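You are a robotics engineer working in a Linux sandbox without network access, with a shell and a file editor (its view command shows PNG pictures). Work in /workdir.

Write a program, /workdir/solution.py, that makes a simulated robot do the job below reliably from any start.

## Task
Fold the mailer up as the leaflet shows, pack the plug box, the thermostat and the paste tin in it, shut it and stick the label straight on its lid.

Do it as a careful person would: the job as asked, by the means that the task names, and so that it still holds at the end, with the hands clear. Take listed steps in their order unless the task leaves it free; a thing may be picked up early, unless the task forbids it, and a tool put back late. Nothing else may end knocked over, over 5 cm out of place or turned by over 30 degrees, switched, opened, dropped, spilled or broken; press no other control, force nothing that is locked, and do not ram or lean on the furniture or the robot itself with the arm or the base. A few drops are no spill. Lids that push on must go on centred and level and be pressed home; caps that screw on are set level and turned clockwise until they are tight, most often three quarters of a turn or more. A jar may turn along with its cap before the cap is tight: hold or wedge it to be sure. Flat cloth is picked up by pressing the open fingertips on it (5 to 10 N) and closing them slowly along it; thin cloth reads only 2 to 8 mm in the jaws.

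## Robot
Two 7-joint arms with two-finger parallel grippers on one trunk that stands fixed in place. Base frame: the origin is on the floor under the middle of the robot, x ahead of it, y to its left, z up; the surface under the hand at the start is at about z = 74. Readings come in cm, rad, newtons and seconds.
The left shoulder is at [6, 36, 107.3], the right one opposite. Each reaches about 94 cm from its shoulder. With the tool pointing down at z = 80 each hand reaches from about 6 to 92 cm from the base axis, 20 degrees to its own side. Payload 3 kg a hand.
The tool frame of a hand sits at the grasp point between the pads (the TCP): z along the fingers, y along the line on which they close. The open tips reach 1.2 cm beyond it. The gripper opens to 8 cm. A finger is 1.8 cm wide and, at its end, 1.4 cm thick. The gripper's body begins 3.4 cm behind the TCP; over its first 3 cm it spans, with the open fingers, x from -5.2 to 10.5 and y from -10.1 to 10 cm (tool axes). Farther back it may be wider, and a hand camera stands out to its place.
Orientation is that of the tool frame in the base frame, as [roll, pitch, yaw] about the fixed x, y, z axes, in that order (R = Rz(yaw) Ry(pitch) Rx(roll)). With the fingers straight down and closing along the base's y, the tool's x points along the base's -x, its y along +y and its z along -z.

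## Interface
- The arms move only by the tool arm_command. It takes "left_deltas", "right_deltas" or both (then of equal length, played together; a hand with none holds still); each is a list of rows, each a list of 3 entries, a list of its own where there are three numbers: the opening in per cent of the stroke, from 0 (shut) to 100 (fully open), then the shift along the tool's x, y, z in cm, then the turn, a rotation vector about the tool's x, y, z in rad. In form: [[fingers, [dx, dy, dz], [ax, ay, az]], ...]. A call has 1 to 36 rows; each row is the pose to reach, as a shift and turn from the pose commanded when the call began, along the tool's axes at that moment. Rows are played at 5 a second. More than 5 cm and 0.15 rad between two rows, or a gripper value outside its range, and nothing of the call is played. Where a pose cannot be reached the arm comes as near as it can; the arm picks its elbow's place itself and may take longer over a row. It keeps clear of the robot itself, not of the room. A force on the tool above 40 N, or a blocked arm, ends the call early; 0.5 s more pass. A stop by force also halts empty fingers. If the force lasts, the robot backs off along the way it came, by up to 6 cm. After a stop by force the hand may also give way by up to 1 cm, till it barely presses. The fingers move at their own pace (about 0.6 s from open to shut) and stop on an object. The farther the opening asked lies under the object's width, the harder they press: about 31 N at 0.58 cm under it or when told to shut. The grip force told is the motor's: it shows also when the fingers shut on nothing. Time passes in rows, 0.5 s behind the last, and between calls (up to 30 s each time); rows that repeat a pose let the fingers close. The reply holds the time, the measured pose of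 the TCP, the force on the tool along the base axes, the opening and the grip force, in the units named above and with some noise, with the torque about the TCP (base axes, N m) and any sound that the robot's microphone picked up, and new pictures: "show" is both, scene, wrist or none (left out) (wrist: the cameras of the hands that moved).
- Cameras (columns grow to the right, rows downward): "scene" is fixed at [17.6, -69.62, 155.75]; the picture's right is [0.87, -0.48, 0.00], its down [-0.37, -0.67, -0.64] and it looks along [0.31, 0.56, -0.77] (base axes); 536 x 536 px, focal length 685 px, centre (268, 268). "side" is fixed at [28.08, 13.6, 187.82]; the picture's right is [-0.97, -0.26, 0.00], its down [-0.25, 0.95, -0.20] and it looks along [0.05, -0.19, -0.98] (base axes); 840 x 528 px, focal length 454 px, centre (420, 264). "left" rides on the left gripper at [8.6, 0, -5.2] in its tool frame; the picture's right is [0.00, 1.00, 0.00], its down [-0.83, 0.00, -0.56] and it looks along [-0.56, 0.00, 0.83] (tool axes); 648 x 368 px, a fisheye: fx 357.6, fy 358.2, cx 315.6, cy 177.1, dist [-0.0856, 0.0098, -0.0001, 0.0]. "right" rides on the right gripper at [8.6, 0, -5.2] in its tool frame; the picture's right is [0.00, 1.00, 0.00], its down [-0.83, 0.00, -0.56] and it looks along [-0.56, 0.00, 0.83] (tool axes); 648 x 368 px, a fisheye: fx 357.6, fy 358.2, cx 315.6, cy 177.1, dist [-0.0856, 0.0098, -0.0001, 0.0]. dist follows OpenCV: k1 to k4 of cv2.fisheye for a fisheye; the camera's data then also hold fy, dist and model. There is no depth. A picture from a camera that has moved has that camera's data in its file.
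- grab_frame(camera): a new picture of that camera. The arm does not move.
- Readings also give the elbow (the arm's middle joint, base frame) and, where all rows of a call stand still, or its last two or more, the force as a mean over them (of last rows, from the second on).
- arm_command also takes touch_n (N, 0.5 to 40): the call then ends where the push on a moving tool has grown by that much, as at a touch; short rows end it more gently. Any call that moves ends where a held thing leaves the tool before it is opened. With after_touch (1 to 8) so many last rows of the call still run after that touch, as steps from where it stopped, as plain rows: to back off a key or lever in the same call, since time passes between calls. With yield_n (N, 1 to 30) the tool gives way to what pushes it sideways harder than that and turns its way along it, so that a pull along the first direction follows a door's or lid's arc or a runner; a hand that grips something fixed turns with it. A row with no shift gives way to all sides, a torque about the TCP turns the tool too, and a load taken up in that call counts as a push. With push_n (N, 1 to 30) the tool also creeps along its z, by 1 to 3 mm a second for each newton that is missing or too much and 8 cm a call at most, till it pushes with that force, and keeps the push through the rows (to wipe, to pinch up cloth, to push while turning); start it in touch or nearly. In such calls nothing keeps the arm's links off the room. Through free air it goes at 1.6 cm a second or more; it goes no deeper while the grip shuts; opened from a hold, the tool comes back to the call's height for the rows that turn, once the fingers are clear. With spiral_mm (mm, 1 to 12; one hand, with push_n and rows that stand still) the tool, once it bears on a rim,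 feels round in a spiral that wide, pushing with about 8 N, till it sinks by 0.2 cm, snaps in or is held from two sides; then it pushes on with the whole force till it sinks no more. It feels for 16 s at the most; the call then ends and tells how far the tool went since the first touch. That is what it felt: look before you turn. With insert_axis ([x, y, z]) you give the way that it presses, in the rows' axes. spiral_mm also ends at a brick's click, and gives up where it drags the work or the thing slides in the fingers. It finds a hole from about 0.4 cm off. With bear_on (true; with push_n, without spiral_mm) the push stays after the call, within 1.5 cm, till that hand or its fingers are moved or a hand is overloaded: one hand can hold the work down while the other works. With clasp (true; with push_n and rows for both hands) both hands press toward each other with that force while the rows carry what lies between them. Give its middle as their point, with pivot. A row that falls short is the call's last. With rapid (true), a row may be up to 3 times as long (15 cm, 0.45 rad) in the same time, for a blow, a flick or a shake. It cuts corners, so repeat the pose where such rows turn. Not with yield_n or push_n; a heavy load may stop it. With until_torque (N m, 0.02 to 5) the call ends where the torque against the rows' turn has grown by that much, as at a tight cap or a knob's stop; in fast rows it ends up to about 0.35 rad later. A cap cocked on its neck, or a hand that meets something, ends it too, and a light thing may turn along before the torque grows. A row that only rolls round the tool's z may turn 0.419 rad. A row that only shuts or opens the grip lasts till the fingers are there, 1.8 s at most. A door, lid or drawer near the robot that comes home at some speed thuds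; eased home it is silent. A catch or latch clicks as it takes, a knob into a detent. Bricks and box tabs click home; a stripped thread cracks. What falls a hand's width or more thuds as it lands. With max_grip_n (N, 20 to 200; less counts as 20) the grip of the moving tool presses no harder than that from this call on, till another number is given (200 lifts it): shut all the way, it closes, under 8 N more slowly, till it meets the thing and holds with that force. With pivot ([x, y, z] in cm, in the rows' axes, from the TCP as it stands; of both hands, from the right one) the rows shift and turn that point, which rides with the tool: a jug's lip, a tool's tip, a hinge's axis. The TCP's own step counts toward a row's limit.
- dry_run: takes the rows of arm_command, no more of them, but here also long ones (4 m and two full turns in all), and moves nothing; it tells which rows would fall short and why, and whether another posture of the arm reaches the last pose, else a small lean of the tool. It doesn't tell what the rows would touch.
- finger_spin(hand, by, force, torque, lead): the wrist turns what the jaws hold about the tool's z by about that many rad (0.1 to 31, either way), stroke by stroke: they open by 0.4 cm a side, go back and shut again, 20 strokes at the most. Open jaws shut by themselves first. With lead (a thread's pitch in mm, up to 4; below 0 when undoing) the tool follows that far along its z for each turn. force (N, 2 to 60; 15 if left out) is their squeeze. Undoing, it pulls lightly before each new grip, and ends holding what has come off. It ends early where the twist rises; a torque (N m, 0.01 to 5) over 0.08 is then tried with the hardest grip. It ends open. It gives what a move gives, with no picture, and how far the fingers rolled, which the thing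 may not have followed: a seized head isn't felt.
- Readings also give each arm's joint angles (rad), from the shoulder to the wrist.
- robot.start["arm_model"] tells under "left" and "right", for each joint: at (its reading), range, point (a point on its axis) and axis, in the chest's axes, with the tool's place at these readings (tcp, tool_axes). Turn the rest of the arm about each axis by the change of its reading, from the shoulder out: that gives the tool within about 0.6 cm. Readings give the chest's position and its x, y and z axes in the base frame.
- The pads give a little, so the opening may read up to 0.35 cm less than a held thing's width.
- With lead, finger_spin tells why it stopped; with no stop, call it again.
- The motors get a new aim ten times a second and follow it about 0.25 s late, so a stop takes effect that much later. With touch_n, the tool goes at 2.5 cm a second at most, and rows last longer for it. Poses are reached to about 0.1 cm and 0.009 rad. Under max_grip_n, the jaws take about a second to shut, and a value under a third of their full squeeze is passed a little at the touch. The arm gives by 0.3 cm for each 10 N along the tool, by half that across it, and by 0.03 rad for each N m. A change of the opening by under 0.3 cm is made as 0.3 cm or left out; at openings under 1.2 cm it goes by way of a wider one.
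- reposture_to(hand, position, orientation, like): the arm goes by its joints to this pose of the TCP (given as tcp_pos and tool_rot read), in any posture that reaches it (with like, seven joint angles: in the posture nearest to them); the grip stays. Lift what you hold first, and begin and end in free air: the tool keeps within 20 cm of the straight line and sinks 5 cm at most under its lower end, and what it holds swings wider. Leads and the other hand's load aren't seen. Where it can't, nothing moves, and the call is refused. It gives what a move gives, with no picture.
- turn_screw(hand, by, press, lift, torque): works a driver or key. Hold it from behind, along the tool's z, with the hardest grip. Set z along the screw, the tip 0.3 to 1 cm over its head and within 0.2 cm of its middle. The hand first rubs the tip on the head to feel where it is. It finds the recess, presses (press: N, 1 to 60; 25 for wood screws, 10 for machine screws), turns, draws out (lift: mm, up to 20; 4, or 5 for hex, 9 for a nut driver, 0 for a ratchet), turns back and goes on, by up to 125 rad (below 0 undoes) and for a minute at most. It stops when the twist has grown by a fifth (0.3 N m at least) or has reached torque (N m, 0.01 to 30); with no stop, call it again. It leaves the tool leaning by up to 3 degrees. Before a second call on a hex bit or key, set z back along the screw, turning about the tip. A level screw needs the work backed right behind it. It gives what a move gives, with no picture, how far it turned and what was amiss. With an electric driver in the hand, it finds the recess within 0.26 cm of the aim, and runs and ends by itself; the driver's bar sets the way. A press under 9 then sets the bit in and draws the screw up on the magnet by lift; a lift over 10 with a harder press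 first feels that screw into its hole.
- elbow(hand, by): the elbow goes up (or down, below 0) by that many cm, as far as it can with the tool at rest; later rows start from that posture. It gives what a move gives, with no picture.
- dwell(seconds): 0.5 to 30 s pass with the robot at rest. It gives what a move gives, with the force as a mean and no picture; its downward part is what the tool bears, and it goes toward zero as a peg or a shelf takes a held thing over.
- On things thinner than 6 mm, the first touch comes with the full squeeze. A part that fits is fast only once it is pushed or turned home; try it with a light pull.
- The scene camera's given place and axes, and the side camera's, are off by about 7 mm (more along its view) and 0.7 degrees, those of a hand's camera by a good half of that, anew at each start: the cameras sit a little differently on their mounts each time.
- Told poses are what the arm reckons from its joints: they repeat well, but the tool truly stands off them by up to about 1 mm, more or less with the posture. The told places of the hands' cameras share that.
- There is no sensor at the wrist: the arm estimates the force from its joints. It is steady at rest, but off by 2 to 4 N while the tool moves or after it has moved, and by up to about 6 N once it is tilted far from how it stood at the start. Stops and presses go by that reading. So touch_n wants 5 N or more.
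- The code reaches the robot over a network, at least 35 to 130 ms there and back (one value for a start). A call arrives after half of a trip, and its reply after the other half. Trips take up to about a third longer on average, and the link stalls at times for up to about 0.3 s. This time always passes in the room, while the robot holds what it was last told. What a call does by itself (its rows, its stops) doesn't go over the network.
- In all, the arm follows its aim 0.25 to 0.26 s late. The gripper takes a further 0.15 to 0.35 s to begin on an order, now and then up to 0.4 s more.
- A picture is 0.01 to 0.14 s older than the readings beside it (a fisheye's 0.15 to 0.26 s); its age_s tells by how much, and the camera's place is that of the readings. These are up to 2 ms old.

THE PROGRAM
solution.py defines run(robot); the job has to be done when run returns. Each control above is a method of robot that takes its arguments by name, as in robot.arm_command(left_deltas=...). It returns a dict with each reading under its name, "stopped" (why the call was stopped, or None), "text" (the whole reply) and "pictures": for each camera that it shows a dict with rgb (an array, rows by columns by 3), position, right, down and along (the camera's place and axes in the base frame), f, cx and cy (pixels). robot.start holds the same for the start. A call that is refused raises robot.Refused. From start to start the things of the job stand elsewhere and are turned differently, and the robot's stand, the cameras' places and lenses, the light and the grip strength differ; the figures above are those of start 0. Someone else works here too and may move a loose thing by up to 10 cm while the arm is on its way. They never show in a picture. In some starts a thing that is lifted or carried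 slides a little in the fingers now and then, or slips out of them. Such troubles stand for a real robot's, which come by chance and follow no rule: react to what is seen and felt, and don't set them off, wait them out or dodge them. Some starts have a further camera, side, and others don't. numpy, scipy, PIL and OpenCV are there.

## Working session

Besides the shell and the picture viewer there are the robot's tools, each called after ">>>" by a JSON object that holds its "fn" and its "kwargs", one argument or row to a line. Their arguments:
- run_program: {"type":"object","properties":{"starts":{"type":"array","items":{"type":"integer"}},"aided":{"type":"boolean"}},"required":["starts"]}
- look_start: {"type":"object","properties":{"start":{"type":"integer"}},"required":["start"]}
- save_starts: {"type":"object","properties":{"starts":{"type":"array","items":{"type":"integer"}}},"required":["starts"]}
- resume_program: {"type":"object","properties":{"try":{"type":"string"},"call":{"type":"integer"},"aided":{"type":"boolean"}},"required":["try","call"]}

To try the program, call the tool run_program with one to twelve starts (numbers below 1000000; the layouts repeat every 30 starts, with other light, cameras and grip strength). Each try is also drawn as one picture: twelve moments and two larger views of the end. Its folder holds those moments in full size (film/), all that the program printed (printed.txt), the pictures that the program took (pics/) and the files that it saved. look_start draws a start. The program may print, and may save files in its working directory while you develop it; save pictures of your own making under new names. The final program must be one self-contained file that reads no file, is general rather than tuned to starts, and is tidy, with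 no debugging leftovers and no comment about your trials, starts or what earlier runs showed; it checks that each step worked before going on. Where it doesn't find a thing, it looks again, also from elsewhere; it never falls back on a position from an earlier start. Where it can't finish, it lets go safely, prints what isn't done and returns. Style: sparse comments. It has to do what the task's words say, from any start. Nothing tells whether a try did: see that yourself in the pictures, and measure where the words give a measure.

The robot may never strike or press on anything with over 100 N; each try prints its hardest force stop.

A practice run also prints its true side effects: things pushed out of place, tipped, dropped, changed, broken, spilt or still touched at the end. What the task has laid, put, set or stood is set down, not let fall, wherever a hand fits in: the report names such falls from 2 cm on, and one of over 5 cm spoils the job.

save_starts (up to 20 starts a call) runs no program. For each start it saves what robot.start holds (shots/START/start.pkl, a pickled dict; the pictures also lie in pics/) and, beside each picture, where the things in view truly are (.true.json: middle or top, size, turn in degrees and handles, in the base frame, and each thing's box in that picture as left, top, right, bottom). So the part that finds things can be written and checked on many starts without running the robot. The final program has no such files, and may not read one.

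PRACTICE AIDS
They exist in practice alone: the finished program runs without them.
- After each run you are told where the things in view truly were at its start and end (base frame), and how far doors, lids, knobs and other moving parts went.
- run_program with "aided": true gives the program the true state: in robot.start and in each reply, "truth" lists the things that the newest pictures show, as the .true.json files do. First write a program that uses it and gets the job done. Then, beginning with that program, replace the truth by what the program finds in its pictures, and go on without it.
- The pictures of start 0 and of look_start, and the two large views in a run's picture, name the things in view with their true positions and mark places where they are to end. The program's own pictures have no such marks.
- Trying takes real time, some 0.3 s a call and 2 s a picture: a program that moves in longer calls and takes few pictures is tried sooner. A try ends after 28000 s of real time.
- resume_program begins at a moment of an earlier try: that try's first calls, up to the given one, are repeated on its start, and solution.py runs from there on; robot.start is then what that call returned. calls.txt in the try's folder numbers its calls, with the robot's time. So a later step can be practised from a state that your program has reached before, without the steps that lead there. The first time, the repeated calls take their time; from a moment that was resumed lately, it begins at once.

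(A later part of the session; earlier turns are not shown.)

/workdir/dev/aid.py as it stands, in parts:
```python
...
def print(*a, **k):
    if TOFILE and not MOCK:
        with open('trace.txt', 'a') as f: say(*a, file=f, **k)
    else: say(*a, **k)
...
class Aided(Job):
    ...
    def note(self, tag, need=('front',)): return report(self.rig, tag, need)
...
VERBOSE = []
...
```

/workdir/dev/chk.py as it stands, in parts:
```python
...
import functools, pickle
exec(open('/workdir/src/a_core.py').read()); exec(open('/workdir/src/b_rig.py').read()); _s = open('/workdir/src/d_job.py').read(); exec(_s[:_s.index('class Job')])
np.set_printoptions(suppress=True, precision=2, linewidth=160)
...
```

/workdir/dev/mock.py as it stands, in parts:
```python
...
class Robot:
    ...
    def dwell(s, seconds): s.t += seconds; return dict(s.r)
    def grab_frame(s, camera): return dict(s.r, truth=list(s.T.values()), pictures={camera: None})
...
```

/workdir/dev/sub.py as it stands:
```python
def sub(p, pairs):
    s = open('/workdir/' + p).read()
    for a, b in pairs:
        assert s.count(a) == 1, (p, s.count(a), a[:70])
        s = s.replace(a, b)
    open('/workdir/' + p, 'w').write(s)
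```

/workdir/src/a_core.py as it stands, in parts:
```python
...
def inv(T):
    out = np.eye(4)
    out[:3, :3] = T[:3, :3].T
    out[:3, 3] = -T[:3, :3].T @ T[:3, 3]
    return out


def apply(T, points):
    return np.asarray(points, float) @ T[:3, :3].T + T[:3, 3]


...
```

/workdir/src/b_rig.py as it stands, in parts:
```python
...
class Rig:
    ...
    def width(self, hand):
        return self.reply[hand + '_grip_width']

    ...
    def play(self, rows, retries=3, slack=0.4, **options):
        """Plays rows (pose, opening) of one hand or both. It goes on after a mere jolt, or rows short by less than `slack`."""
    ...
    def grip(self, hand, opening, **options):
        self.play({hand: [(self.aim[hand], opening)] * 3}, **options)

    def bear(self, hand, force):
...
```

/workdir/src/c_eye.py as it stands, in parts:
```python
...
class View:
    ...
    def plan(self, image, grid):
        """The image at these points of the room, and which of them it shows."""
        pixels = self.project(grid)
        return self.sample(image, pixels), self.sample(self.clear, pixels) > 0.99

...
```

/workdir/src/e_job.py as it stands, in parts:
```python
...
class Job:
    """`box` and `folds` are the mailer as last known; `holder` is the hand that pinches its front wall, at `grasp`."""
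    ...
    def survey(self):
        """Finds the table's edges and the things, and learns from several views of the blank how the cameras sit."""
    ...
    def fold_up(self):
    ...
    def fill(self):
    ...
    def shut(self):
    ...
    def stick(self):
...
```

```bash
cd /workdir; cat > /tmp/e.py <<'E'
exec(open('/workdir/dev/sub.py').read())
sub('src/b_rig.py', [
("""        self.play({hand: [(self.aim[hand], opening)] * 3}, **options)
""", """        with suppress(Slipped):
            self.play({hand: [(self.aim[hand], opening)] * 3}, **options)
"""),
])
E
python /tmp/e.py; cat > dev/q2.py <<'E'

class Dropper:
    def __init__(s, robot, J, kinds): s.robot, s.J, s.done, s.rng, s.plan, s.kinds = robot, J, set(), np.random.default_rng(), {}, kinds
    def __getattr__(s, k): return getattr(s.robot, k)
    def arm_command(s, **a):
        fr, name, phase, inner = __import__('sys')._getframe(), None, None, []
        while fr:
            inner.append(fr.f_code.co_name)
            if fr.f_code.co_name in ('park', 'pack'): name, phase = fr.f_locals['name'], fr.f_code.co_name; break
            fr = fr.f_back
        rows = a.get('left_deltas')
        if name and (name, phase) not in s.done and rows and rows[0][0] == 0 and s.J.rig.width('left') < 7 and 'pick' not in inner:
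            kind = 'carry' if 'carry' in inner else 'touch' if 'touch' in inner else 'over'
            if s.plan.setdefault((name, phase), s.rng.choice(s.kinds[phase])) == kind:
                s.done.add((name, phase)); k = s.rng.integers(min(2, len(rows) - 1), max(3, len(rows) - 1) if kind != 'touch' else 5); g = 12.5 * (s.J.rig.width('left') + 0.3)
                k = max(k, len(rows) - 4) if kind == 'over' else k
                cut = rows[:k] + [[g, *r[1:]] for r in (rows[k:] + rows[-1:] * 2)[:2]]
                s.robot.arm_command(left_deltas=cut); r = s.robot.arm_command(left_deltas=[[0, [0, 0, 0], [0, 0, 0]]])
                r['stopped'] = 'stopped in row %d (left hand): the held thing left the tool' % min(k + 1, len(rows)); s.robot.dwell(seconds=2)
                t = {t['name']: t for c in ('scene', 'left') for t in s.robot.grab_frame(camera=c)['truth']}.get(name)
                print('DROP', name, phase, kind, k, len(rows), 'hand', apply(inv(s.J.box), r['left_tcp_pos']), t and (apply(inv(s.J.box), t['centre']), t['tilt']))
                return r
        return s.robot.arm_command(**a)
_holds = Job.holds
def _held(self, view, name):
    ok = _holds(self, view, name); t = {t['name']: t for t in self.rig.robot.grab_frame(camera='left')['truth']}.get(name)
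    print('HOLDS', name, ok, t and (apply(inv(self.box), t['centre']), t['tilt'])); return ok
Aided.holds = _held
def run(robot):
    J = Aided(robot); TOFILE.append(1); J.rig.robot = Dropper(robot, J, {'park': ['carry', 'carry', 'none'], 'pack': ['carry', 'carry', 'over', 'over', 'touch', 'none']})
    try:
        J.survey(); J.fold_up(); J.fill(); J.shut(); J.stick()
    except Failed as e:
        say('FAILED', str(e)[:150], [f.name for f in __import__('traceback').extract_tb(e.__traceback__)][1:]); VERBOSE.append(1); J.note('end')
E
./mk q2; python -c "import solution"
```

```text
(no output)
```

>>> {"fn": "run_program", "kwargs": {
  "starts": [51,52,53,54,55,56,57,58],
  "aided": true
}}

```text
start 51: the program ran to its end; ended at 214 s after 129 calls; force stops 4, the hardest at 40 N; side effects: order box left side is still touched; picture: runs/114_start51/film.png
truly, at the start (base frame, cm): mailer middle [42.2, -8.9, 74.1], turned -74.0 degrees; plug box middle [39.6, 30.6, 74.9], turned 45.0 degrees; mailer inside top [42.6, -8.8, 74.3], turned -74.0 degrees; thermostat middle [68.6, 15.9, 76.2], turned -149.0 degrees; paste tin middle [55.8, 20.4, 75.2], turned -75.0 degrees; label middle [62.8, -27.5, 81.5], turned -120.0 degrees; label feeder middle [65.1, -28.8, 77.7], turned -120.0 degrees; mailer right back ear middle [54.4, -17.6, 74.1], turned to 0.0 degrees (shut 90.0, open 0.0); mailer right lid wing middle [63.1, -13.8, 74.1], turned to 0.0 degrees (shut 90.0, open 0.0); mailer right inner wall middle [47.7, -27.8, 74.1], turned to 0.0 degrees (shut 90.0, open 0.0); mailer right wall top middle [46.7, -24.4, 74.1], turned to 0.0 degrees (shut 90.0, open 0.0); mailer right outer wall middle [45.7, -21.0, 74.1], turned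 to 0.0 degrees (shut 90.0, open 0.0); mailer back wall middle [51.2, -6.2, 74.1], turned to -0.0 degrees (shut 90.0, open 0.0); mailer lid middle [60.1, -3.6, 74.1], turned to -0.0 degrees (shut 90.0, open 0.0); mailer right front ear middle [36.6, -22.8, 74.1], turned to -0.0 degrees (shut 90.0, open 0.0); mailer tuck flap middle [68.6, -1.2, 74.1], turned to -0.0 degrees (shut 90.0, open 0.0)
truly, at the end (base frame, cm): mailer middle [40.3, 7.6, 74.1], turned -86.0 degrees; mailer inside top [40.7, 7.7, 74.3], turned -86.0 degrees; thermostat middle [70.4, 49.8, 76.2], turned -179.0 degrees; paste tin middle [62.9, 49.8, 75.2], turned -76.0 degrees; label middle [62.8, -27.5, 81.5], turned -120.0 degrees; mailer right outer wall middle [41.1, -4.9, 74.1], turned to 0.0 degrees (shut 90.0, open 0.0); mailer left back ear middle [48.8, 19.9, 74.2], turned to 0.0 degrees (shut 90.0, open 0.0); mailer right wall top middle [41.3, -8.5, 74.2], turned to 0.1 degrees (shut 90.0, open 0.0); mailer left outer wall middle [39.5, 20.2, 74.1], turned to -0.0 degrees (shut 90.0, open 0.0); mailer left wall top middle [39.2, 23.8, 74.2], turned to 0.4 degrees (shut 90.0, open 0.0); mailer right back ear middle [50.3, -3.5, 74.2], turned to 0.1 degrees (shut 90.0, open 0.0); mailer left inner wall middle [39.0, 27.3, 74.2], turned to -0.0 degrees (shut 90.0, open 0.0); mailer right inner wall middle [41.5, -12.0, 74.2], turned to 0.0 degrees (shut 90.0, open 0.0); mailer right front ear middle [31.8, -4.7, 74.2], turned to 0.1 degrees (shut 90.0, open 0.0); mailer left lid wing middle [58.3, 19.4, 74.2], turned to 0.0 degrees (shut 90.0, open 0.0); mailer back wall middle [49.7, 8.2, 74.1], turned to -0.0 degrees (shut 90.0, open 0.0)
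truly, parts that move: mailer right back ear turns from 90 (shut) to 0 (open) degrees: 0 at the start, 0 to 0.1 on the way, 0.1 at the end; mailer right lid wing turns from 90 (shut) to 0 (open) degrees: 0 at the start, 0 to 0 on the way, 0 at the end; mailer right inner wall turns from 90 (shut) to 0 (open) degrees: 0 at the start, 0 to 0 on the way, 0 at the end; mailer right wall top turns from 90 (shut) to 0 (open) degrees: 0 at the start, 0 to 0.1 on the way, 0.1 at the end; mailer right outer wall turns from 90 (shut) to 0 (open) degrees: 0 at the start, 0 to 0 on the way, 0 at the end; mailer back wall turns from 90 (shut) to 0 (open) degrees: -0 at the start, -0 to -0 on the way, -0 at the end; mailer lid turns from 90 (shut) to 0 (open) degrees: -0 at the start, -0 to -0 on the way, -0 at the end; mailer right front ear turns from 90 (shut) to 0 (open) degrees: -0 at the start, -0 to 0.1 on the way, 0.1 at the end
FAILED stopped in row 6 (right hand): the force on the tool passed its limit at 40 N (the readings are from after the stop); the commanded pose is now the me ['fold_up', 'lay_out', 'drag', '_heard', 'play', '_heard', 'play', '_heard', 'play', '_heard', 'play']

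start 52: the program ran to its end; ended at 130 s after 80 calls; force stops 0; side effects: plug box was let fall 3 cm into its place; picture: runs/114_start52/film.png
truly, at the start (base frame, cm): mailer middle [50.7, 1.9, 74.1], turned -104.0 degrees; plug box middle [46.5, 24.5, 74.9], turned 80.0 degrees; mailer inside top [51.1, 1.8, 74.3], turned -104.0 degrees; thermostat middle [47.8, 39.3, 76.2], turned -36.0 degrees; paste tin middle [70.0, 21.3, 75.2], turned -38.0 degrees; label middle [74.0, -23.6, 81.5], turned -106.0 degrees; label feeder middle [76.5, -24.3, 77.7], turned -106.0 degrees; mailer right lid wing middle [66.3, -12.9, 74.1], turned to 0.0 degrees (shut 90.0, open 0.0); mailer right back ear middle [56.8, -11.7, 74.1], turned to 0.0 degrees (shut 90.0, open 0.0); mailer left front ear middle [44.5, 15.6, 74.1], turned to -0.0 degrees (shut 90.0, open 0.0); mailer left inner wall middle [55.4, 21.1, 74.1], turned to 0.0 degrees (shut 90.0, open 0.0); mailer left wall top middle [54.6, 17.6, 74.1], turned to 0.0 degrees (shut 90.0, open 0.0); mailer right inner wall middle [45.9, -17.2, 74.1], turned to 0.0 degrees (shut 90.0, open 0.0); mailer right wall top middle [46.8, -13.8, 74.1], turned to 0.0 degrees (shut 90.0, open 0.0); mailer left outer wall middle [53.7, 14.2, 74.1], turned to 0.0 degrees (shut 90.0, open 0.0); mailer right outer wall middle [47.6, -10.3, 74.1], turned to 0.0 degrees (shut 90.0, open 0.0)
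truly, at the end (base frame, cm): mailer middle [50.7, 1.9, 74.1], turned -104.0 degrees; plug box middle [46.4, 35.7, 77.4], turned 40.0 degrees; mailer inside top [51.1, 1.8, 74.3], turned -104.0 degrees; thermostat middle [47.9, 39.5, 76.2], turned -36.0 degrees; paste tin middle [70.0, 21.3, 75.2], turned -38.0 degrees; label middle [74.0, -23.6, 81.5], turned -106.0 degrees; mailer left inner wall middle [55.4, 21.1, 74.1], turned to 0.0 degrees (shut 90.0, open 0.0); mailer left wall top middle [54.6, 17.6, 74.1], turned to 0.0 degrees (shut 90.0, open 0.0); mailer left front ear middle [44.5, 15.6, 74.1], turned to -0.0 degrees (shut 90.0, open 0.0); mailer left outer wall middle [53.7, 14.2, 74.1], turned to 0.0 degrees (shut 90.0, open 0.0); mailer left back ear middle [62.5, 11.1, 74.1], turned to 0.0 degrees (shut 90.0, open 0.0); mailer front wall middle [41.6, 4.2, 74.1], turned to 0.0 degrees (shut 90.0, open 0.0); mailer left lid wing middle [71.4, 7.7, 74.1], turned to 0.0 degrees (shut 90.0, open 0.0); mailer right inner wall middle [45.9, -17.2, 74.1], turned to 0.0 degrees (shut 90.0, open 0.0); mailer back wall middle [59.8, -0.3, 74.1], turned to -0.0 degrees (shut 90.0, open 0.0)
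truly, parts that move: mailer right lid wing turns from 90 (shut) to 0 (open) degrees: 0 at the start, 0 to 0 on the way, 0 at the end; mailer right back ear turns from 90 (shut) to 0 (open) degrees: 0 at the start, 0 to 0 on the way, 0 at the end; mailer left front ear turns from 90 (shut) to 0 (open) degrees: -0 at the start, -0 to -0 on the way, -0 at the end; mailer left inner wall turns from 90 (shut) to 0 (open) degrees: 0 at the start, 0 to 0 on the way, 0 at the end; mailer left wall top turns from 90 (shut) to 0 (open) degrees: 0 at the start, 0 to 0 on the way, 0 at the end; mailer right inner wall turns from 90 (shut) to 0 (open) degrees: 0 at the start, 0 to 0 on the way, 0 at the end; mailer right wall top turns from 90 (shut) to 0 (open) degrees: 0 at the start, 0 to 0 on the way, 0 at the end; mailer left outer wall turns from 90 (shut) to 0 (open) degrees: 0 at the start, 0 to 0 on the way, 0 at the end
FAILED could not take the thermostat ['fold_up', 'lay_out', 'make_room', 'park', 'pick']

start 53: the program ran to its end; ended at 1098 s after 632 calls; force stops 3, the hardest at 40 N; side effects: none; picture: runs/114_start53/film.png
truly, at the start (base frame, cm): mailer middle [63.0, 7.5, 74.1], turned -148.0 degrees; plug box middle [46.6, 30.0, 74.9], turned 103.0 degrees; mailer inside top [63.2, 7.1, 74.3], turned -148.0 degrees; thermostat middle [56.5, 30.1, 76.2], turned 76.0 degrees; paste tin middle [53.8, 41.2, 75.2], turned 137.0 degrees; label middle [63.2, -25.2, 81.5], turned -115.0 degrees; mailer right inner wall middle [46.3, -2.9, 74.1], turned to 0.0 degrees (shut 90.0, open 0.0); mailer right wall top middle [49.3, -1.1, 74.1], turned to 0.0 degrees (shut 90.0, open 0.0); mailer right outer wall middle [52.3,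 0.8, 74.1], turned to 0.0 degrees (shut 90.0, open 0.0); mailer right back ear middle [58.0, -6.6, 74.1], turned to 0.0 degrees (shut 90.0, open 0.0); mailer right front ear middle [48.2, 9.1, 74.1], turned to -0.0 degrees (shut 90.0, open 0.0); mailer right lid wing middle [63.9, -14.0, 74.1], turned to 0.0 degrees (shut 90.0, open 0.0); mailer back wall middle [68.0, -0.5, 74.1], turned to -0.0 degrees (shut 90.0, open 0.0); label feeder middle [65.5, -26.3, 77.7], turned -115.0 degrees; mailer front wall middle [58.1, 15.4, 74.1], turned to 0.0 degrees (shut 90.0, open 0.0); mailer lid middle [72.9, -8.4, 74.1], turned to -0.0 degrees (shut 90.0, open 0.0)
truly, at the end (base frame, cm): mailer middle [53.1, 12.9, 74.1], turned -89.0 degrees; plug box middle [53.5, 16.2, 75.2], turned -178.0 degrees; mailer inside top [53.5, 12.9, 74.3], turned -89.0 degrees; thermostat middle [50.3, 11.4, 76.6], turned 0.0 degrees; paste tin middle [55.2, 10.1, 75.5], turned 157.0 degrees; label middle [63.2, -25.2, 81.5], turned -115.0 degrees; mailer left lid wing middle [59.4, 23.6, 86.7], turned to 0.8 degrees (shut 90.0, open 0.0); mailer tuck flap middle [59.9, 13.0, 95.5], turned to -0.4 degrees (shut 90.0, open 0.0); mailer left wall top middle [53.0, 21.9, 80.7], turned to 89.6 degrees (shut 90.0, open 0.0); mailer left outer wall middle [53.0, 22.2, 77.4], turned to 89.6 degrees (shut 90.0, open 0.0); mailer left inner wall middle [53.0, 21.5, 77.5], turned to 89.7 degrees (shut 90.0, open 0.0); mailer lid middle [59.6, 13.0, 86.6], turned to -1.3 degrees (shut 90.0, open 0.0); mailer left back ear middle [56.4, 21.9, 77.3], turned to 89.5 degrees (shut 90.0, open 0.0); label feeder middle [65.5, -26.3, 77.7], turned -115.0 degrees; mailer front wall middle [47.0, 12.8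, 77.4], turned to 90.5 degrees (shut 90.0, open 0.0)
truly, parts that move: mailer right inner wall turns from 90 (shut) to 0 (open) degrees: 0 at the start, 0 to 109.6 on the way, 93.3 at the end; mailer right wall top turns from 90 (shut) to 0 (open) degrees: 0 at the start, 0 to 98.1 on the way, 86.1 at the end; mailer right outer wall turns from 90 (shut) to 0 (open) degrees: 0 at the start, -0.2 to 90.4 on the way, 89.6 at the end; mailer right back ear turns from 90 (shut) to 0 (open) degrees: 0 at the start, 0 to 142 on the way, 89.5 at the end; mailer right front ear turns from 90 (shut) to 0 (open) degrees: -0 at the start, -5.1 to 143.7 on the way, 89.5 at the end; mailer right lid wing turns from 90 (shut) to 0 (open) degrees: 0 at the start, 0 to 0.3 on the way, 0.3 at the end; mailer back wall turns from 90 (shut) to 0 (open) degrees: -0 at the start, -0 to 90 on the way, 89.1 at the end; mailer front wall turns from 90 (shut) to 0 (open) degrees: 0 at the start, 0 to 137.3 on the way, 90.5 at the end
FAILED the thermostat was not found ['fill', 'pack', 'pick', 'hover']

start 54: the program ran to its end; ended at 660 s after 358 calls; force stops 1, the hardest at 40 N; side effects: order box front is still touched; order box left back ear is still touched; order box right roll is still touched; picture: runs/114_start54/film.png
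truly, at the start (base frame, cm): mailer middle [42.5, -7.3, 74.1], turned -74.0 degrees; plug box middle [43.9, 28.3, 74.9], turned -170.0 degrees; mailer inside top [42.9, -7.2, 74.3], turned -74.0 degrees; thermostat middle [56.3, 23.8, 76.2], turned -19.0 degrees; paste tin middle [64.9, 30.9, 75.2], turned -150.0 degrees; label middle [64.3, -30.3, 81.5], turned -113.0 degrees; mailer left lid wing middle [57.5, 8.1, 74.1], turned to 0.0 degrees (shut 90.0, open 0.0); mailer left back ear middle [48.1, 6.6, 74.1], turned to 0.0 degrees (shut 90.0, open 0.0); mailer right back ear middle [54.7, -16.0, 74.1], turned to 0.0 degrees (shut 90.0, open 0.0); label feeder middle [66.7, -31.3, 77.7], turned -113.0 degrees; mailer right wall top middle [47.1, -22.8, 74.1], turned to 0.0 degrees (shut 90.0, open 0.0); mailer right inner wall middle [48.1, -26.2, 74.1], turned to 0.0 degrees (shut 90.0, open 0.0); mailer right outer wall middle [46.1, -19.4, 74.1], turned to 0.0 degrees (shut 90.0, open 0.0); mailer left inner wall middle [37.0, 11.6, 74.1], turned to 0.0 degrees (shut 90.0, open 0.0); mailer left wall top middle [38.0, 8.2, 74.1], turned to 0.0 degrees (shut 90.0, open 0.0); mailer right lid wing middle [63.5, -12.2, 74.1], turned to 0.0 degrees (shut 90.0, open 0.0)
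truly, at the end (base frame, cm): mailer middle [45.5, 6.2, 74.1], turned -97.0 degrees; plug box middle [44.2, 49.8, 74.9], turned 179.0 degrees; thermostat middle [55.8, 49.7, 76.2], turned -18.0 degrees; paste tin middle [64.9, 30.9, 75.2], turned -150.0 degrees; label middle [64.3, -30.3, 81.5], turned -113.0 degrees; mailer right outer wall middle [44.4, -3.1, 77.4], turned to 90.2 degrees (shut 90.0, open 0.0); mailer right inner wall middle [44.5, -2.2, 77.7], turned to 104.7 degrees (shut 90.0, open 0.0); mailer right front ear middle [40.7, -2.3, 77.6], turned to 90.9 degrees (shut 90.0, open 0.0); mailer left front ear middle [42.8, 15.9, 77.6], turned to 82.6 degrees (shut 90.0, open 0.0); mailer right wall top middle [44.5, -2.7, 80.8], turned to 70.2 degrees (shut 90.0, open 0.0); mailer right back ear middle [48.2, -3.2, 77.6], turned to 90.6 degrees (shut 90.0, open 0.0); mailer front wall middle [39.0, 6.9, 77.3], turned to 83.0 degrees (shut 90.0, open 0.0); mailer left outer wall middle [46.9, 18.5, 75.2], turned to 19.1 degrees (shut 90.0, open 0.0); mailer left back ear middle [50.4, 15.2, 77.6], turned to 78.3 degrees (shut 90.0, open 0.0); mailer left wall top middle [47.3, 21.9, 76.4], turned to 0.9 degrees (shut 90.0, open 0.0); mailer back wall middle [52.0, 5.4, 77.4], turned to 83.2 degrees (shut 90.0, open 0.0)
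truly, parts that move: mailer left lid wing turns from 90 (shut) to 0 (open) degrees: 0 at the start, 0 to 0.5 on the way, 0.5 at the end; mailer left back ear turns from 90 (shut) to 0 (open) degrees: 0 at the start, -0.1 to 139.2 on the way, 78.3 at the end; mailer right back ear turns from 90 (shut) to 0 (open) degrees: 0 at the start, 0 to 139.2 on the way, 90.6 at the end; mailer right wall top turns from 90 (shut) to 0 (open) degrees: 0 at the start, 0 to 70.5 on the way, 70.2 at the end; mailer right inner wall turns from 90 (shut) to 0 (open) degrees: 0 at the start, 0 to 121.3 on the way, 104.7 at the end; mailer right outer wall turns from 90 (shut) to 0 (open) degrees: 0 at the start, 0 to 90.4 on the way, 90.2 at the end; mailer left inner wall turns from 90 (shut) to 0 (open) degrees: 0 at the start, 0 to 7.3 on the way, 1 at the end; mailer left wall top turns from 90 (shut) to 0 (open) degrees: 0 at the start, 0 to 8 on the way, 0.9 at the end
FAILED the right wall did not click home ['fold_up', 'roll_side', 'latch_side']

start 55: the program ran to its end; ended at 496 s after 295 calls; force stops 1, the hardest at 40 N; side effects: order box front is still touched; order box left back ear is still touched; picture: runs/114_start55/film.png
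truly, at the start (base frame, cm): mailer middle [70.6, 10.4, 74.1], turned 109.0 degrees; plug box middle [51.5, 38.9, 74.9], turned 150.0 degrees; mailer inside top [70.2, 10.3, 74.3], turned 109.0 degrees; thermostat middle [47.9, 26.4, 76.2], turned -43.0 degrees; paste tin middle [55.9, 26.8, 75.2], turned -96.0 degrees; label middle [62.0, -34.9, 81.5], turned -110.0 degrees; mailer left lid wing middle [56.3, -5.7, 74.1], turned to 0.0 degrees (shut 90.0, open 0.0); mailer tuck flap middle [44.6, 1.5, 74.1], turned to -0.0 degrees (shut 90.0, open 0.0); mailer lid middle [52.9, 4.4, 74.1], turned to -0.0 degrees (shut 90.0, open 0.0); mailer right inner wall middle [64.2, 29.1, 74.1], turned to 0.0 degrees (shut 90.0, open 0.0); mailer right back ear middle [58.0, 18.5, 74.1], turned to 0.0 degrees (shut 90.0, open 0.0); mailer right wall top middle [65.3, 25.7, 74.1], turned to 0.0 degrees (shut 90.0, open 0.0); mailer left back ear middle [65.6, -3.7, 74.1], turned to 0.0 degrees (shut 90.0, open 0.0); mailer back wall middle [61.7, 7.4, 74.1], turned to -0.0 degrees (shut 90.0, open 0.0); mailer right lid wing middle [49.4, 14.4, 74.1], turned to 0.0 degrees (shut 90.0, open 0.0); mailer right outer wall middle [66.5, 22.4, 74.1], turned to 0.0 degrees (shut 90.0, open 0.0)
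truly, at the end (base frame, cm): mailer middle [53.5, 5.5, 74.8], turned -87.0 degrees; plug box middle [51.3, 55.0, 74.9], turned 180.0 degrees; mailer inside top [53.9, 5.5, 75.0], turned -87.0 degrees; thermostat middle [60.2, 44.8, 76.2], turned 48.0 degrees; paste tin middle [61.4, 55.0, 75.2], turned -74.0 degrees; label middle [62.0, -34.9, 81.5], turned -110.0 degrees; mailer left back ear middle [62.2, 17.6, 76.2], turned to 8.9 degrees (shut 90.0, open 0.0); mailer front wall middle [46.6, 5.1, 77.4], turned to 80.5 degrees (shut 90.0, open 0.0); mailer right front ear middle [47.1, -6.6, 77.1], turned to -1.1 degrees (shut 90.0, open 0.0); mailer left outer wall middle [52.9, 18.1, 75.0], turned to 0.3 degrees (shut 90.0, open 0.0); mailer left wall top middle [52.8, 21.7, 75.0], turned to 0.3 degrees (shut 90.0, open 0.0); mailer left lid wing middle [71.6, 17.0, 76.7], turned to 1.0 degrees (shut 90.0, open 0.0); mailer back wall middle [62.9, 5.9, 75.7], turned to 0.1 degrees (shut 90.0, open 0.0); mailer left inner wall middle [52.6, 25.2, 75.1], turned to -0.0 degrees (shut 90.0, open 0.0); mailer right outer wall middle [54.1, -7.1, 74.8], turned to 1.5 degrees (shut 90.0, open 0.0); mailer left front ear middle [48.8, 14.6, 78.0], turned to 82.8 degrees (shut 90.0, open 0.0)
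truly, parts that move: mailer left lid wing turns from 90 (shut) to 0 (open) degrees: 0 at the start, 0 to 1 on the way, 1 at the end; mailer tuck flap turns from 90 (shut) to 0 (open) degrees: -0 at the start, -0 to 0.1 on the way, 0.1 at the end; mailer lid turns from 90 (shut) to 0 (open) degrees: -0 at the start, -0 to -0 on the way, 0 at the end; mailer right inner wall turns from 90 (shut) to 0 (open) degrees: 0 at the start, 0 to 0 on the way, -0 at the end; mailer right back ear turns from 90 (shut) to 0 (open) degrees: 0 at the start, 0 to 0.2 on the way, 0.2 at the end; mailer right wall top turns from 90 (shut) to 0 (open) degrees: 0 at the start, 0 to 0.2 on the way, 0.1 at the end; mailer left back ear turns from 90 (shut) to 0 (open) degrees: 0 at the start, 0 to 8.9 on the way, 8.9 at the end; mailer back wall turns from 90 (shut) to 0 (open) degrees: -0 at the start, -0 to 1.5 on the way, 0.1 at the end
FAILED stopped in row 11 (right hand): the held thing left the tool; the commanded pose is now the measured one ['fold_up', 'fold', 'fold_back_ear', 'scoop_up', 'go', '_heard', 'play']

start 56: the program ran to its end; ended at 1387 s after 776 calls; force stops 2, the hardest at 40 N; side effects: paste tin was dropped, not set down; paste tin was let fall 6 cm into its place; picture: runs/114_start56/film.png
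truly, at the start (base frame, cm): mailer middle [59.3, 0.7, 74.1], turned -4.0 degrees; plug box middle [50.1, 34.9, 74.9], turned 55.0 degrees; mailer inside top [59.3, 1.1, 74.3], turned -4.0 degrees; thermostat middle [47.4, 50.9, 76.2], turned -13.0 degrees; paste tin middle [76.1, 40.8, 75.2], turned -151.0 degrees; label middle [58.2, -24.4, 81.5], turned -92.0 degrees; mailer tuck flap middle [61.1, 28.2, 74.1], turned to -0.0 degrees (shut 90.0, open 0.0); mailer left lid wing middle [49.9, 20.1, 74.1], turned to 0.0 degrees (shut 90.0, open 0.0); mailer lid middle [60.5, 19.3, 74.1], turned to -0.0 degrees (shut 90.0, open 0.0); mailer left front ear middle [47.0, -7.7, 74.1], turned to -0.0 degrees (shut 90.0, open 0.0); mailer front wall middle [58.7, -8.6, 74.1], turned to 0.0 degrees (shut 90.0, open 0.0); label feeder middle [60.8, -24.5, 77.7], turned -92.0 degrees; mailer right lid wing middle [71.1, 18.7, 74.1], turned to 0.0 degrees (shut 90.0, open 0.0); mailer left back ear middle [48.2, 10.8, 74.1], turned to 0.0 degrees (shut 90.0, open 0.0); mailer left outer wall middle [46.7, 1.6, 74.1], turned to 0.0 degrees (shut 90.0, open 0.0); mailer back wall middle [59.9, 10.1, 74.1], turned to -0.0 degrees (shut 90.0, open 0.0)
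truly, at the end (base frame, cm): label middle [51.6, 17.2, 80.6], turned -92.0 degrees; mailer left wall top middle [51.6, 28.3, 80.7], turned to 89.6 degrees (shut 90.0, open 0.0); mailer left lid wing middle [51.7, 27.5, 78.0], turned to 89.1 degrees (shut 90.0, open 0.0); mailer left outer wall middle [51.6, 28.6, 77.4], turned to 89.6 degrees (shut 90.0, open 0.0); mailer left inner wall middle [51.6, 27.9, 77.5], turned to 89.7 degrees (shut 90.0, open 0.0); mailer lid middle [51.4, 19.3, 80.4], turned to 91.5 degrees (shut 90.0, open 0.0); mailer front wall middle [45.2, 19.5, 77.4], turned to 89.5 degrees (shut 90.0, open 0.0); mailer tuck flap middle [45.5, 19.5, 77.3], turned to 88.1 degrees (shut 90.0, open 0.0); label feeder middle [60.8, -24.5, 77.7], turned -92.0 degrees; mailer back wall middle [57.5, 19.1, 77.4], turned to 90.6 degrees (shut 90.0, open 0.0); mailer right wall top middle [51.1, 10.3, 80.6], turned to 90.5 degrees (shut 90.0, open 0.0); mailer right lid wing middle [51.2, 11.1, 78.0], turned to 89.1 degrees (shut 90.0, open 0.0)
truly, parts that move: mailer tuck flap turns from 90 (shut) to 0 (open) degrees: -0 at the start, -0.8 to 119.8 on the way, 88.1 at the end; mailer left lid wing turns from 90 (shut) to 0 (open) degrees: 0 at the start, 0 to 149.7 on the way, 89.1 at the end; mailer lid turns from 90 (shut) to 0 (open) degrees: -0 at the start, -31.7 to 91.5 on the way, 91.5 at the end; mailer left front ear turns from 90 (shut) to 0 (open) degrees: -0 at the start, -4.3 to 144.9 on the way, 89.5 at the end; mailer front wall turns from 90 (shut) to 0 (open) degrees: 0 at the start, 0 to 136.8 on the way, 89.5 at the end; mailer right lid wing turns from 90 (shut) to 0 (open) degrees: 0 at the start, -0.4 to 150.4 on the way, 89.1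 at the end; mailer left back ear turns from 90 (shut) to 0 (open) degrees: 0 at the start, -0.1 to 138.5 on the way, 89.5 at the end; mailer left outer wall turns from 90 (shut) to 0 (open) degrees: 0 at the start, 0 to 90.4 on the way, 89.6 at the end

start 57: the program ran to its end; ended at 786 s after 457 calls; force stops 1, the hardest at 40 N; side effects: glow plugs was dropped, not set down; plug box was let fall 7 cm into its place; picture: runs/114_start57/film.png
truly, at the start (base frame, cm): mailer middle [50.6, -0.7, 74.1], turned -138.0 degrees; plug box middle [53.0, 48.3, 74.9], turned -113.0 degrees; mailer inside top [50.8, -1.0, 74.3], turned -138.0 degrees; thermostat middle [44.3, 35.4, 76.2], turned 171.0 degrees; paste tin middle [70.0, 37.2, 75.2], turned 47.0 degrees; label middle [43.2, -37.2, 81.5], turned -97.0 degrees; mailer right outer wall middle [41.2, -9.1, 74.1], turned to 0.0 degrees (shut 90.0, open 0.0); mailer right back ear middle [48.1, -15.4, 74.1], turned to 0.0 degrees (shut 90.0, open 0.0); mailer back wall middle [56.9, -7.7, 74.1], turned to -0.0 degrees (shut 90.0, open 0.0); mailer right wall top middle [38.6, -11.5, 74.1], turned to 0.0 degrees (shut 90.0, open 0.0); mailer right front ear middle [35.6, -1.7, 74.1], turned to -0.0 degrees (shut 90.0, open 0.0); mailer front wall middle [44.3, 6.3, 74.1], turned to 0.0 degrees (shut 90.0, open 0.0); mailer right inner wall middle [35.9, -13.9, 74.1], turned to 0.0 degrees (shut 90.0, open 0.0); mailer right lid wing middle [55.2, -21.7, 74.1], turned to 0.0 degrees (shut 90.0, open 0.0); mailer lid middle [63.1, -14.5, 74.1], turned to -0.0 degrees (shut 90.0, open 0.0); mailer left outer wall middle [59.9, 7.8, 74.1], turned to 0.0 degrees (shut 90.0,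 open 0.0)
truly, at the end (base frame, cm): mailer middle [50.9, 7.5, 74.1], turned -91.0 degrees; plug box middle [48.6, 19.4, 74.9], turned 177.0 degrees; mailer inside top [51.3, 7.5, 74.3], turned -91.0 degrees; thermostat middle [42.5, 46.8, 76.2], turned -99.0 degrees; paste tin middle [70.0, 37.2, 75.2], turned 47.0 degrees; label middle [43.2, -37.2, 81.5], turned -97.0 degrees; mailer left wall top middle [51.1, 16.5, 80.7], turned to 88.5 degrees (shut 90.0, open 0.0); mailer left front ear middle [47.7, 16.6, 77.3], turned to 89.5 degrees (shut 90.0, open 0.0); mailer left outer wall middle [51.1, 16.9, 77.4], turned to 89.6 degrees (shut 90.0, open 0.0); mailer left inner wall middle [51.1, 16.2, 77.5], turned to 90.8 degrees (shut 90.0, open 0.0); mailer left back ear middle [54.5, 16.4, 77.3], turned to 89.5 degrees (shut 90.0, open 0.0); mailer left lid wing middle [57.4, 18.0, 86.7], turned to 0.8 degrees (shut 90.0, open 0.0); mailer front wall middle [44.7, 7.7, 77.4], turned to 89.3 degrees (shut 90.0, open 0.0); mailer lid middle [57.2, 7.4, 86.6], turned to -0.1 degrees (shut 90.0, open 0.0); mailer back wall middle [57.1, 7.4, 77.4], turned to 89.3 degrees (shut 90.0, open 0.0); mailer tuck flap middle [57.3, 7.4, 95.5], turned to 0.1 degrees (shut 90.0, open 0.0)
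truly, parts that move: mailer right outer wall turns from 90 (shut) to 0 (open) degrees: 0 at the start, -0.3 to 90.4 on the way, 89.6 at the end; mailer right back ear turns from 90 (shut) to 0 (open) degrees: 0 at the start, -0.1 to 141 on the way, 89.5 at the end; mailer back wall turns from 90 (shut) to 0 (open) degrees: -0 at the start, -0 to 89.9 on the way, 89.3 at the end; mailer right wall top turns from 90 (shut) to 0 (open) degrees: 0 at the start, 0 to 97.6 on the way, 88.5 at the end; mailer right front ear turns from 90 (shut) to 0 (open) degrees: -0 at the start, -5.3 to 141.9 on the way, 89.5 at the end; mailer front wall turns from 90 (shut) to 0 (open) degrees: 0 at the start, 0 to 137.4 on the way, 89.3 at the end; mailer right inner wall turns from 90 (shut) to 0 (open) degrees: 0 at the start, 0 to 110 on the way, 90.9 at the end; mailer right lid wing turns from 90 (shut) to 0 (open) degrees: 0 at the start, 0 to 0.2 on the way, 0.2 at the end
FAILED could not take the plug box ['fill', 'pack', 'pick']

start 58: the program ran to its end; ended at 102 s after 60 calls; force stops 0; side effects: none; picture: runs/114_start58/film.png
truly, at the start (base frame, cm): mailer middle [59.2, 15.3, 74.1], turned 70.0 degrees; plug box middle [47.9, 47.5, 74.9], turned -156.0 degrees; mailer inside top [58.8, 15.4, 74.3], turned 70.0 degrees; thermostat middle [76.7, 50.6, 76.2], turned -78.0 degrees; paste tin middle [59.9, 51.6, 75.2], turned -61.0 degrees; label middle [66.5, -18.1, 81.5], turned -73.0 degrees; mailer left inner wall middle [52.3, -3.2, 74.1], turned to 0.0 degrees (shut 90.0, open 0.0); mailer left back ear middle [46.4, 7.5, 74.1], turned to 0.0 degrees (shut 90.0, open 0.0); mailer left wall top middle [53.6, 0.1, 74.1],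 turned to 0.0 degrees (shut 90.0, open 0.0); mailer right lid wing middle [45.3, 31.7, 74.1], turned to 0.0 degrees (shut 90.0, open 0.0); mailer left outer wall middle [54.8, 3.4, 74.1], turned to 0.0 degrees (shut 90.0, open 0.0); mailer left lid wing middle [37.9, 11.8, 74.1], turned to 0.0 degrees (shut 90.0, open 0.0); mailer right back ear middle [54.5, 29.5, 74.1], turned to 0.0 degrees (shut 90.0, open 0.0); mailer right inner wall middle [66.0, 33.8, 74.1], turned to 0.0 degrees (shut 90.0, open 0.0); mailer right wall top middle [64.8, 30.4, 74.1], turned to 0.0 degrees (shut 90.0, open 0.0); mailer left front ear middle [63.8, 1.0, 74.1], turned to -0.0 degrees (shut 90.0, open 0.0)
truly, at the end (base frame, cm): mailer middle [59.2, 15.3, 74.1], turned 70.0 degrees; plug box middle [48.3, 69.9, 74.9], turned -179.0 degrees; mailer inside top [58.8, 15.4, 74.3], turned 70.0 degrees; thermostat middle [76.7, 50.6, 76.2], turned -78.0 degrees; paste tin middle [59.9, 51.6, 75.2], turned -61.0 degrees; label middle [66.5, -18.1, 81.5], turned -73.0 degrees; mailer right lid wing middle [45.3, 31.7, 74.1], turned to 0.0 degrees (shut 90.0, open 0.0); mailer right inner wall middle [66.0, 33.8, 74.1], turned to 0.0 degrees (shut 90.0, open 0.0); mailer right back ear middle [54.5, 29.5, 74.1], turned to 0.0 degrees (shut 90.0, open 0.0); mailer right wall top middle [64.8, 30.4, 74.1], turned to 0.0 degrees (shut 90.0, open 0.0)
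truly, parts that move: mailer left inner wall turns from 90 (shut) to 0 (open) degrees: 0 at the start, 0 to 0 on the way, 0 at the end; mailer left back ear turns from 90 (shut) to 0 (open) degrees: 0 at the start, 0 to 0 on the way, 0 at the end; mailer left wall top turns from 90 (shut) to 0 (open) degrees: 0 at the start, 0 to 0 on the way, 0 at the end; mailer right lid wing turns from 90 (shut) to 0 (open) degrees: 0 at the start, 0 to 0 on the way, 0 at the end; mailer left outer wall turns from 90 (shut) to 0 (open) degrees: 0 at the start, 0 to 0 on the way, 0 at the end; mailer left lid wing turns from 90 (shut) to 0 (open) degrees: 0 at the start, 0 to 0 on the way, 0 at the end; mailer right back ear turns from 90 (shut) to 0 (open) degrees: 0 at the start, 0 to 0 on the way, 0 at the end; mailer right inner wall turns from 90 (shut) to 0 (open) degrees: 0 at the start, 0 to 0 on the way, 0 at the end
FAILED stopped in row 1 (left hand): the held thing left the tool; the commanded pose is now the measured one ['fold_up', 'lay_out', 'make_room', 'park', 'slipped', 'go', '_heard', 'play']
```

```bash
cd /workdir; for s in 51 54 55; do echo "== $s"; tail -9 runs/114_start$s/trace.txt | cut -c1-230; done; for s in 52 53 56 57 58; do echo "== $s"; grep -E "DROP|HOLDS|>> (item|missed|blocked)" runs/114_start$s/trace.txt | cut -c1-170; done
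```

```text
== 51
JOLT  make_room/park/carry
JOLT stopped in row 26 (right hand): the force on the tool passed its limit at 40 N (the readings are from after the stop); the commanded pose is now the m fold_up/lay_out/drag
JOLT stopped in row 1 (right hand): the force on the tool passed its limit at 40 N (the readings are from after the stop); the commanded pose is now the me fold_up/lay_out/drag
JOLT stopped in row 10 (right hand): the force on the tool passed its limit at 40 N (the readings are from after the stop); the commanded pose is now the m fold_up/lay_out/drag
STOP stopped in row 6 (right hand): the force on the tool passed its limit at 40 N (the readings are from fold_up/lay_out/drag
STOP stopped in row 6 (right hand): the force on the tool passed its limit at 40 N (the readings are from fold_up/lay_out/drag
STOP stopped in row 6 (right hand): the force on the tool passed its limit at 40 N (the readings are from fold_up/lay_out/drag
STOP stopped in row 6 (right hand): the force on the tool passed its limit at 40 N (the readings are from fold_up/lay_out/drag
end: box [40.3  7.6] -86.6 z-0.05 t0 | | l [-13.44   6.     1.58] F[1 1 0] w0.00 | r [10.39  1.39  1.48] F[-2  2 -2] w0.00
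== 54
L9: box [44.9  6.3] -95.8 z-0.05 t0 |   moved 0.5 0.2 4.7 err 0.18 0.06 -0.2 share 0.77 fold_up
  seen back 78 true 77
  route roll_side r 0.8 
curled: box [45.1  5.9] -96.3 z-0.05 t0 |front=86 back=79 RFE=90 RO=89 RT=46 RI=111 | l [-6.77 -5.7   3.23] F[ 6 -5 24] w2.39 | r [ 8.22 -1.15  4.13] F[-15   2   3] w2.55
pressed: box [45.2  6.1] -96.9 z-0.05 t0 |front=84 back=83 RO=90 RT=70 RI=104 | l [-6.71 -5.97  3.2 ] F[ 1 -7 25] w2.39 | r [ 8.81 -1.09  3.56] F[ 0 -2 22] w1.59
pressed: box [45.3  6.1] -96.9 z-0.05 t0 |RO=90 RT=70 RI=103 | l [-6.76 -6.04  3.19] F[ 0 -5 25] w2.39 | r [ 8.81 -1.2   3.56] F[ 0 -2 23] w1.59
pressed: box [45.4  6.2] -96.9 z-0.05 t0 |RO=90 RT=70 RI=104 | l [-6.69 -6.09  3.22] F[-1 -5 25] w2.39 | r [ 8.95 -1.25  3.57] F[-1 -1 22] w1.60
pressed: box [45.5  6.2] -96.3 z-0.05 t0 |RO=90 RT=70 RI=105 | l [-6.73 -6.08  3.22] F[-1 -3 24] w2.39 | r [ 8.9  -1.48  3.56] F[ 2 -1 23] w1.59
end: box [45.5  6.2] -96.3 z-0.05 t0 |front=83 | l [-6.73 -6.08  3.22] F[-1 -3 24] w2.39 | r [ 8.9  -1.48  3.56] F[ 2 -1 23] w1.59
== 55
pinched: box [49.9  7.2] -92.3 z-0.05 t0 |front=69 | l [-1.92  2.6   1.74] F[-4 -1 20] w0.00 | r [ 6.22 -8.03  5.  ] F[-1  1 -2] w0.29
  route rest l 0.7 F
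L0: box [52.2  6.7] -90.0 z-0.05 t0 |   moved -0.3 -0.2 0.0 err -0.07 -0.00 -0.2 share 0.97 fold_up
JOLT  set_front/pinch_card/grip
L1: box [52.5  6. ] -90.0 z0.05 t0 |front=82   moved -0.8 -0.3 -0.2 err -0.09 -0.10 -0.3 share 0.98 fold_up
L2: box [52.3  6. ] -90.6 z0.05 t0 |front=91 LFE=83   moved -0.1 0.1 0.3 err -0.07 -0.03 0.1 share 0.99 fold
  seen left front ear 80 true 83
STOP stopped in row 11 (right hand): the held thing left the tool; the commanded pose is now the measured fold/fold_back_ear/scoop_up
end: box [53.5  5.5] -87.1 z0.65 t5 |front=80 LBE=9 | l [-11.36   8.39   4.72] F[-1 -1 -2] w8.00 | r [ 5.54 -7.75  7.8 ] F[-1  1  0] w0.00
== 52
DROP plug box park carry 5 13 hand [-34.26 -12.41   7.76] (array([-31.87, -12.33,   3.5 ]), 28)
>> item thermostat moved [-0.57  1.48] score 0.24
>> missed thermostat upright True
>> missed thermostat upright True
>> missed thermostat upright True
>> missed thermostat upright True
>> missed thermostat upright True
== 53
DROP plug box park carry 5 13 hand [ -5.47 -39.28   7.81] (array([ -3.87, -36.72,   0.9 ]), 0)
DROP thermostat park carry 6 9 hand [-13.23 -49.1    4.62] (array([-13.9 , -48.61,   2.2 ]), 1)
HOLDS plug box True (array([-3.19,  0.44,  1.2 ]), 0)
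DROP paste tin pack carry 5 7 hand [-26.94  -1.02   4.52] (array([-29.79,  -0.37,   1.2 ]), 0)
HOLDS paste tin False (array([-29.79,  -0.44,   1.2 ]), 0)
>> item paste tin moved [0.57 3.  ] score 0.89
HOLDS paste tin True (array([2.93, 1.91, 1.5 ]), 0)
DROP thermostat pack over 5 9 hand [-4.33 -5.86 11.46] (array([-6.54, -9.67,  2.3 ]), 67)
HOLDS thermostat False (array([-6.52, -9.83,  2.3 ]), 67)
>> item thermostat moved [-4.27  3.2 ] score 0.22
HOLDS thermostat False (array([ 1.55, -2.82,  2.6 ]), 67)
>> item thermostat moved [12.54 -7.82] score 0.89
>> item thermostat moved [-5.43 -0.07] score 0.45
>> missed thermostat upright True
== 56
DROP thermostat park carry 5 7 hand [-4.19 63.06  8.66] (array([-4.15, 66.84,  2.2 ]), 0)
HOLDS plug box False (array([-41.38,  -2.21,   0.9 ]), 0)
>> item plug box moved [ 0.5  10.89] score 0.74
>> missed plug box upright True
>> item plug box moved [-3.09 -4.  ] score 0.63
HOLDS plug box True (array([-3.23,  0.58,  1.2 ]), 0)
DROP paste tin pack touch 2 14 hand [3.01 1.98 9.27] (array([2.94, 2.1 , 1.5 ]), 0)
HOLDS paste tin True (array([2.96, 2.08, 1.5 ]), 0)
DROP thermostat pack carry 6 8 hand [-27.01  -5.88   4.66] (array([-27.02,  -4.69,   2.2 ]), 2)
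HOLDS thermostat True (array([ 1.53, -1.77,  2.5 ]), 2)
== 57
DROP plug box park carry 3 10 hand [-36.73 -36.61   3.77] (array([-36.69, -36.73,   0.9 ]), 0)
DROP plug box pack over 4 8 hand [-8.78 -2.68 10.62] (array([-11.87,  -2.51,   0.9 ]), 0)
HOLDS plug box False (array([-11.79,  -2.51,   0.9 ]), 0)
>> item plug box moved [0.07 3.18] score 0.71
>> missed plug box upright True
>> missed plug box upright True
>> missed plug box upright True
>> missed plug box upright True
>> missed plug box upright True
== 58
DROP plug box park carry 2 7 hand [37.15 25.36  3.78] (array([33.28, 24.03,  0.9 ]), 0)
```

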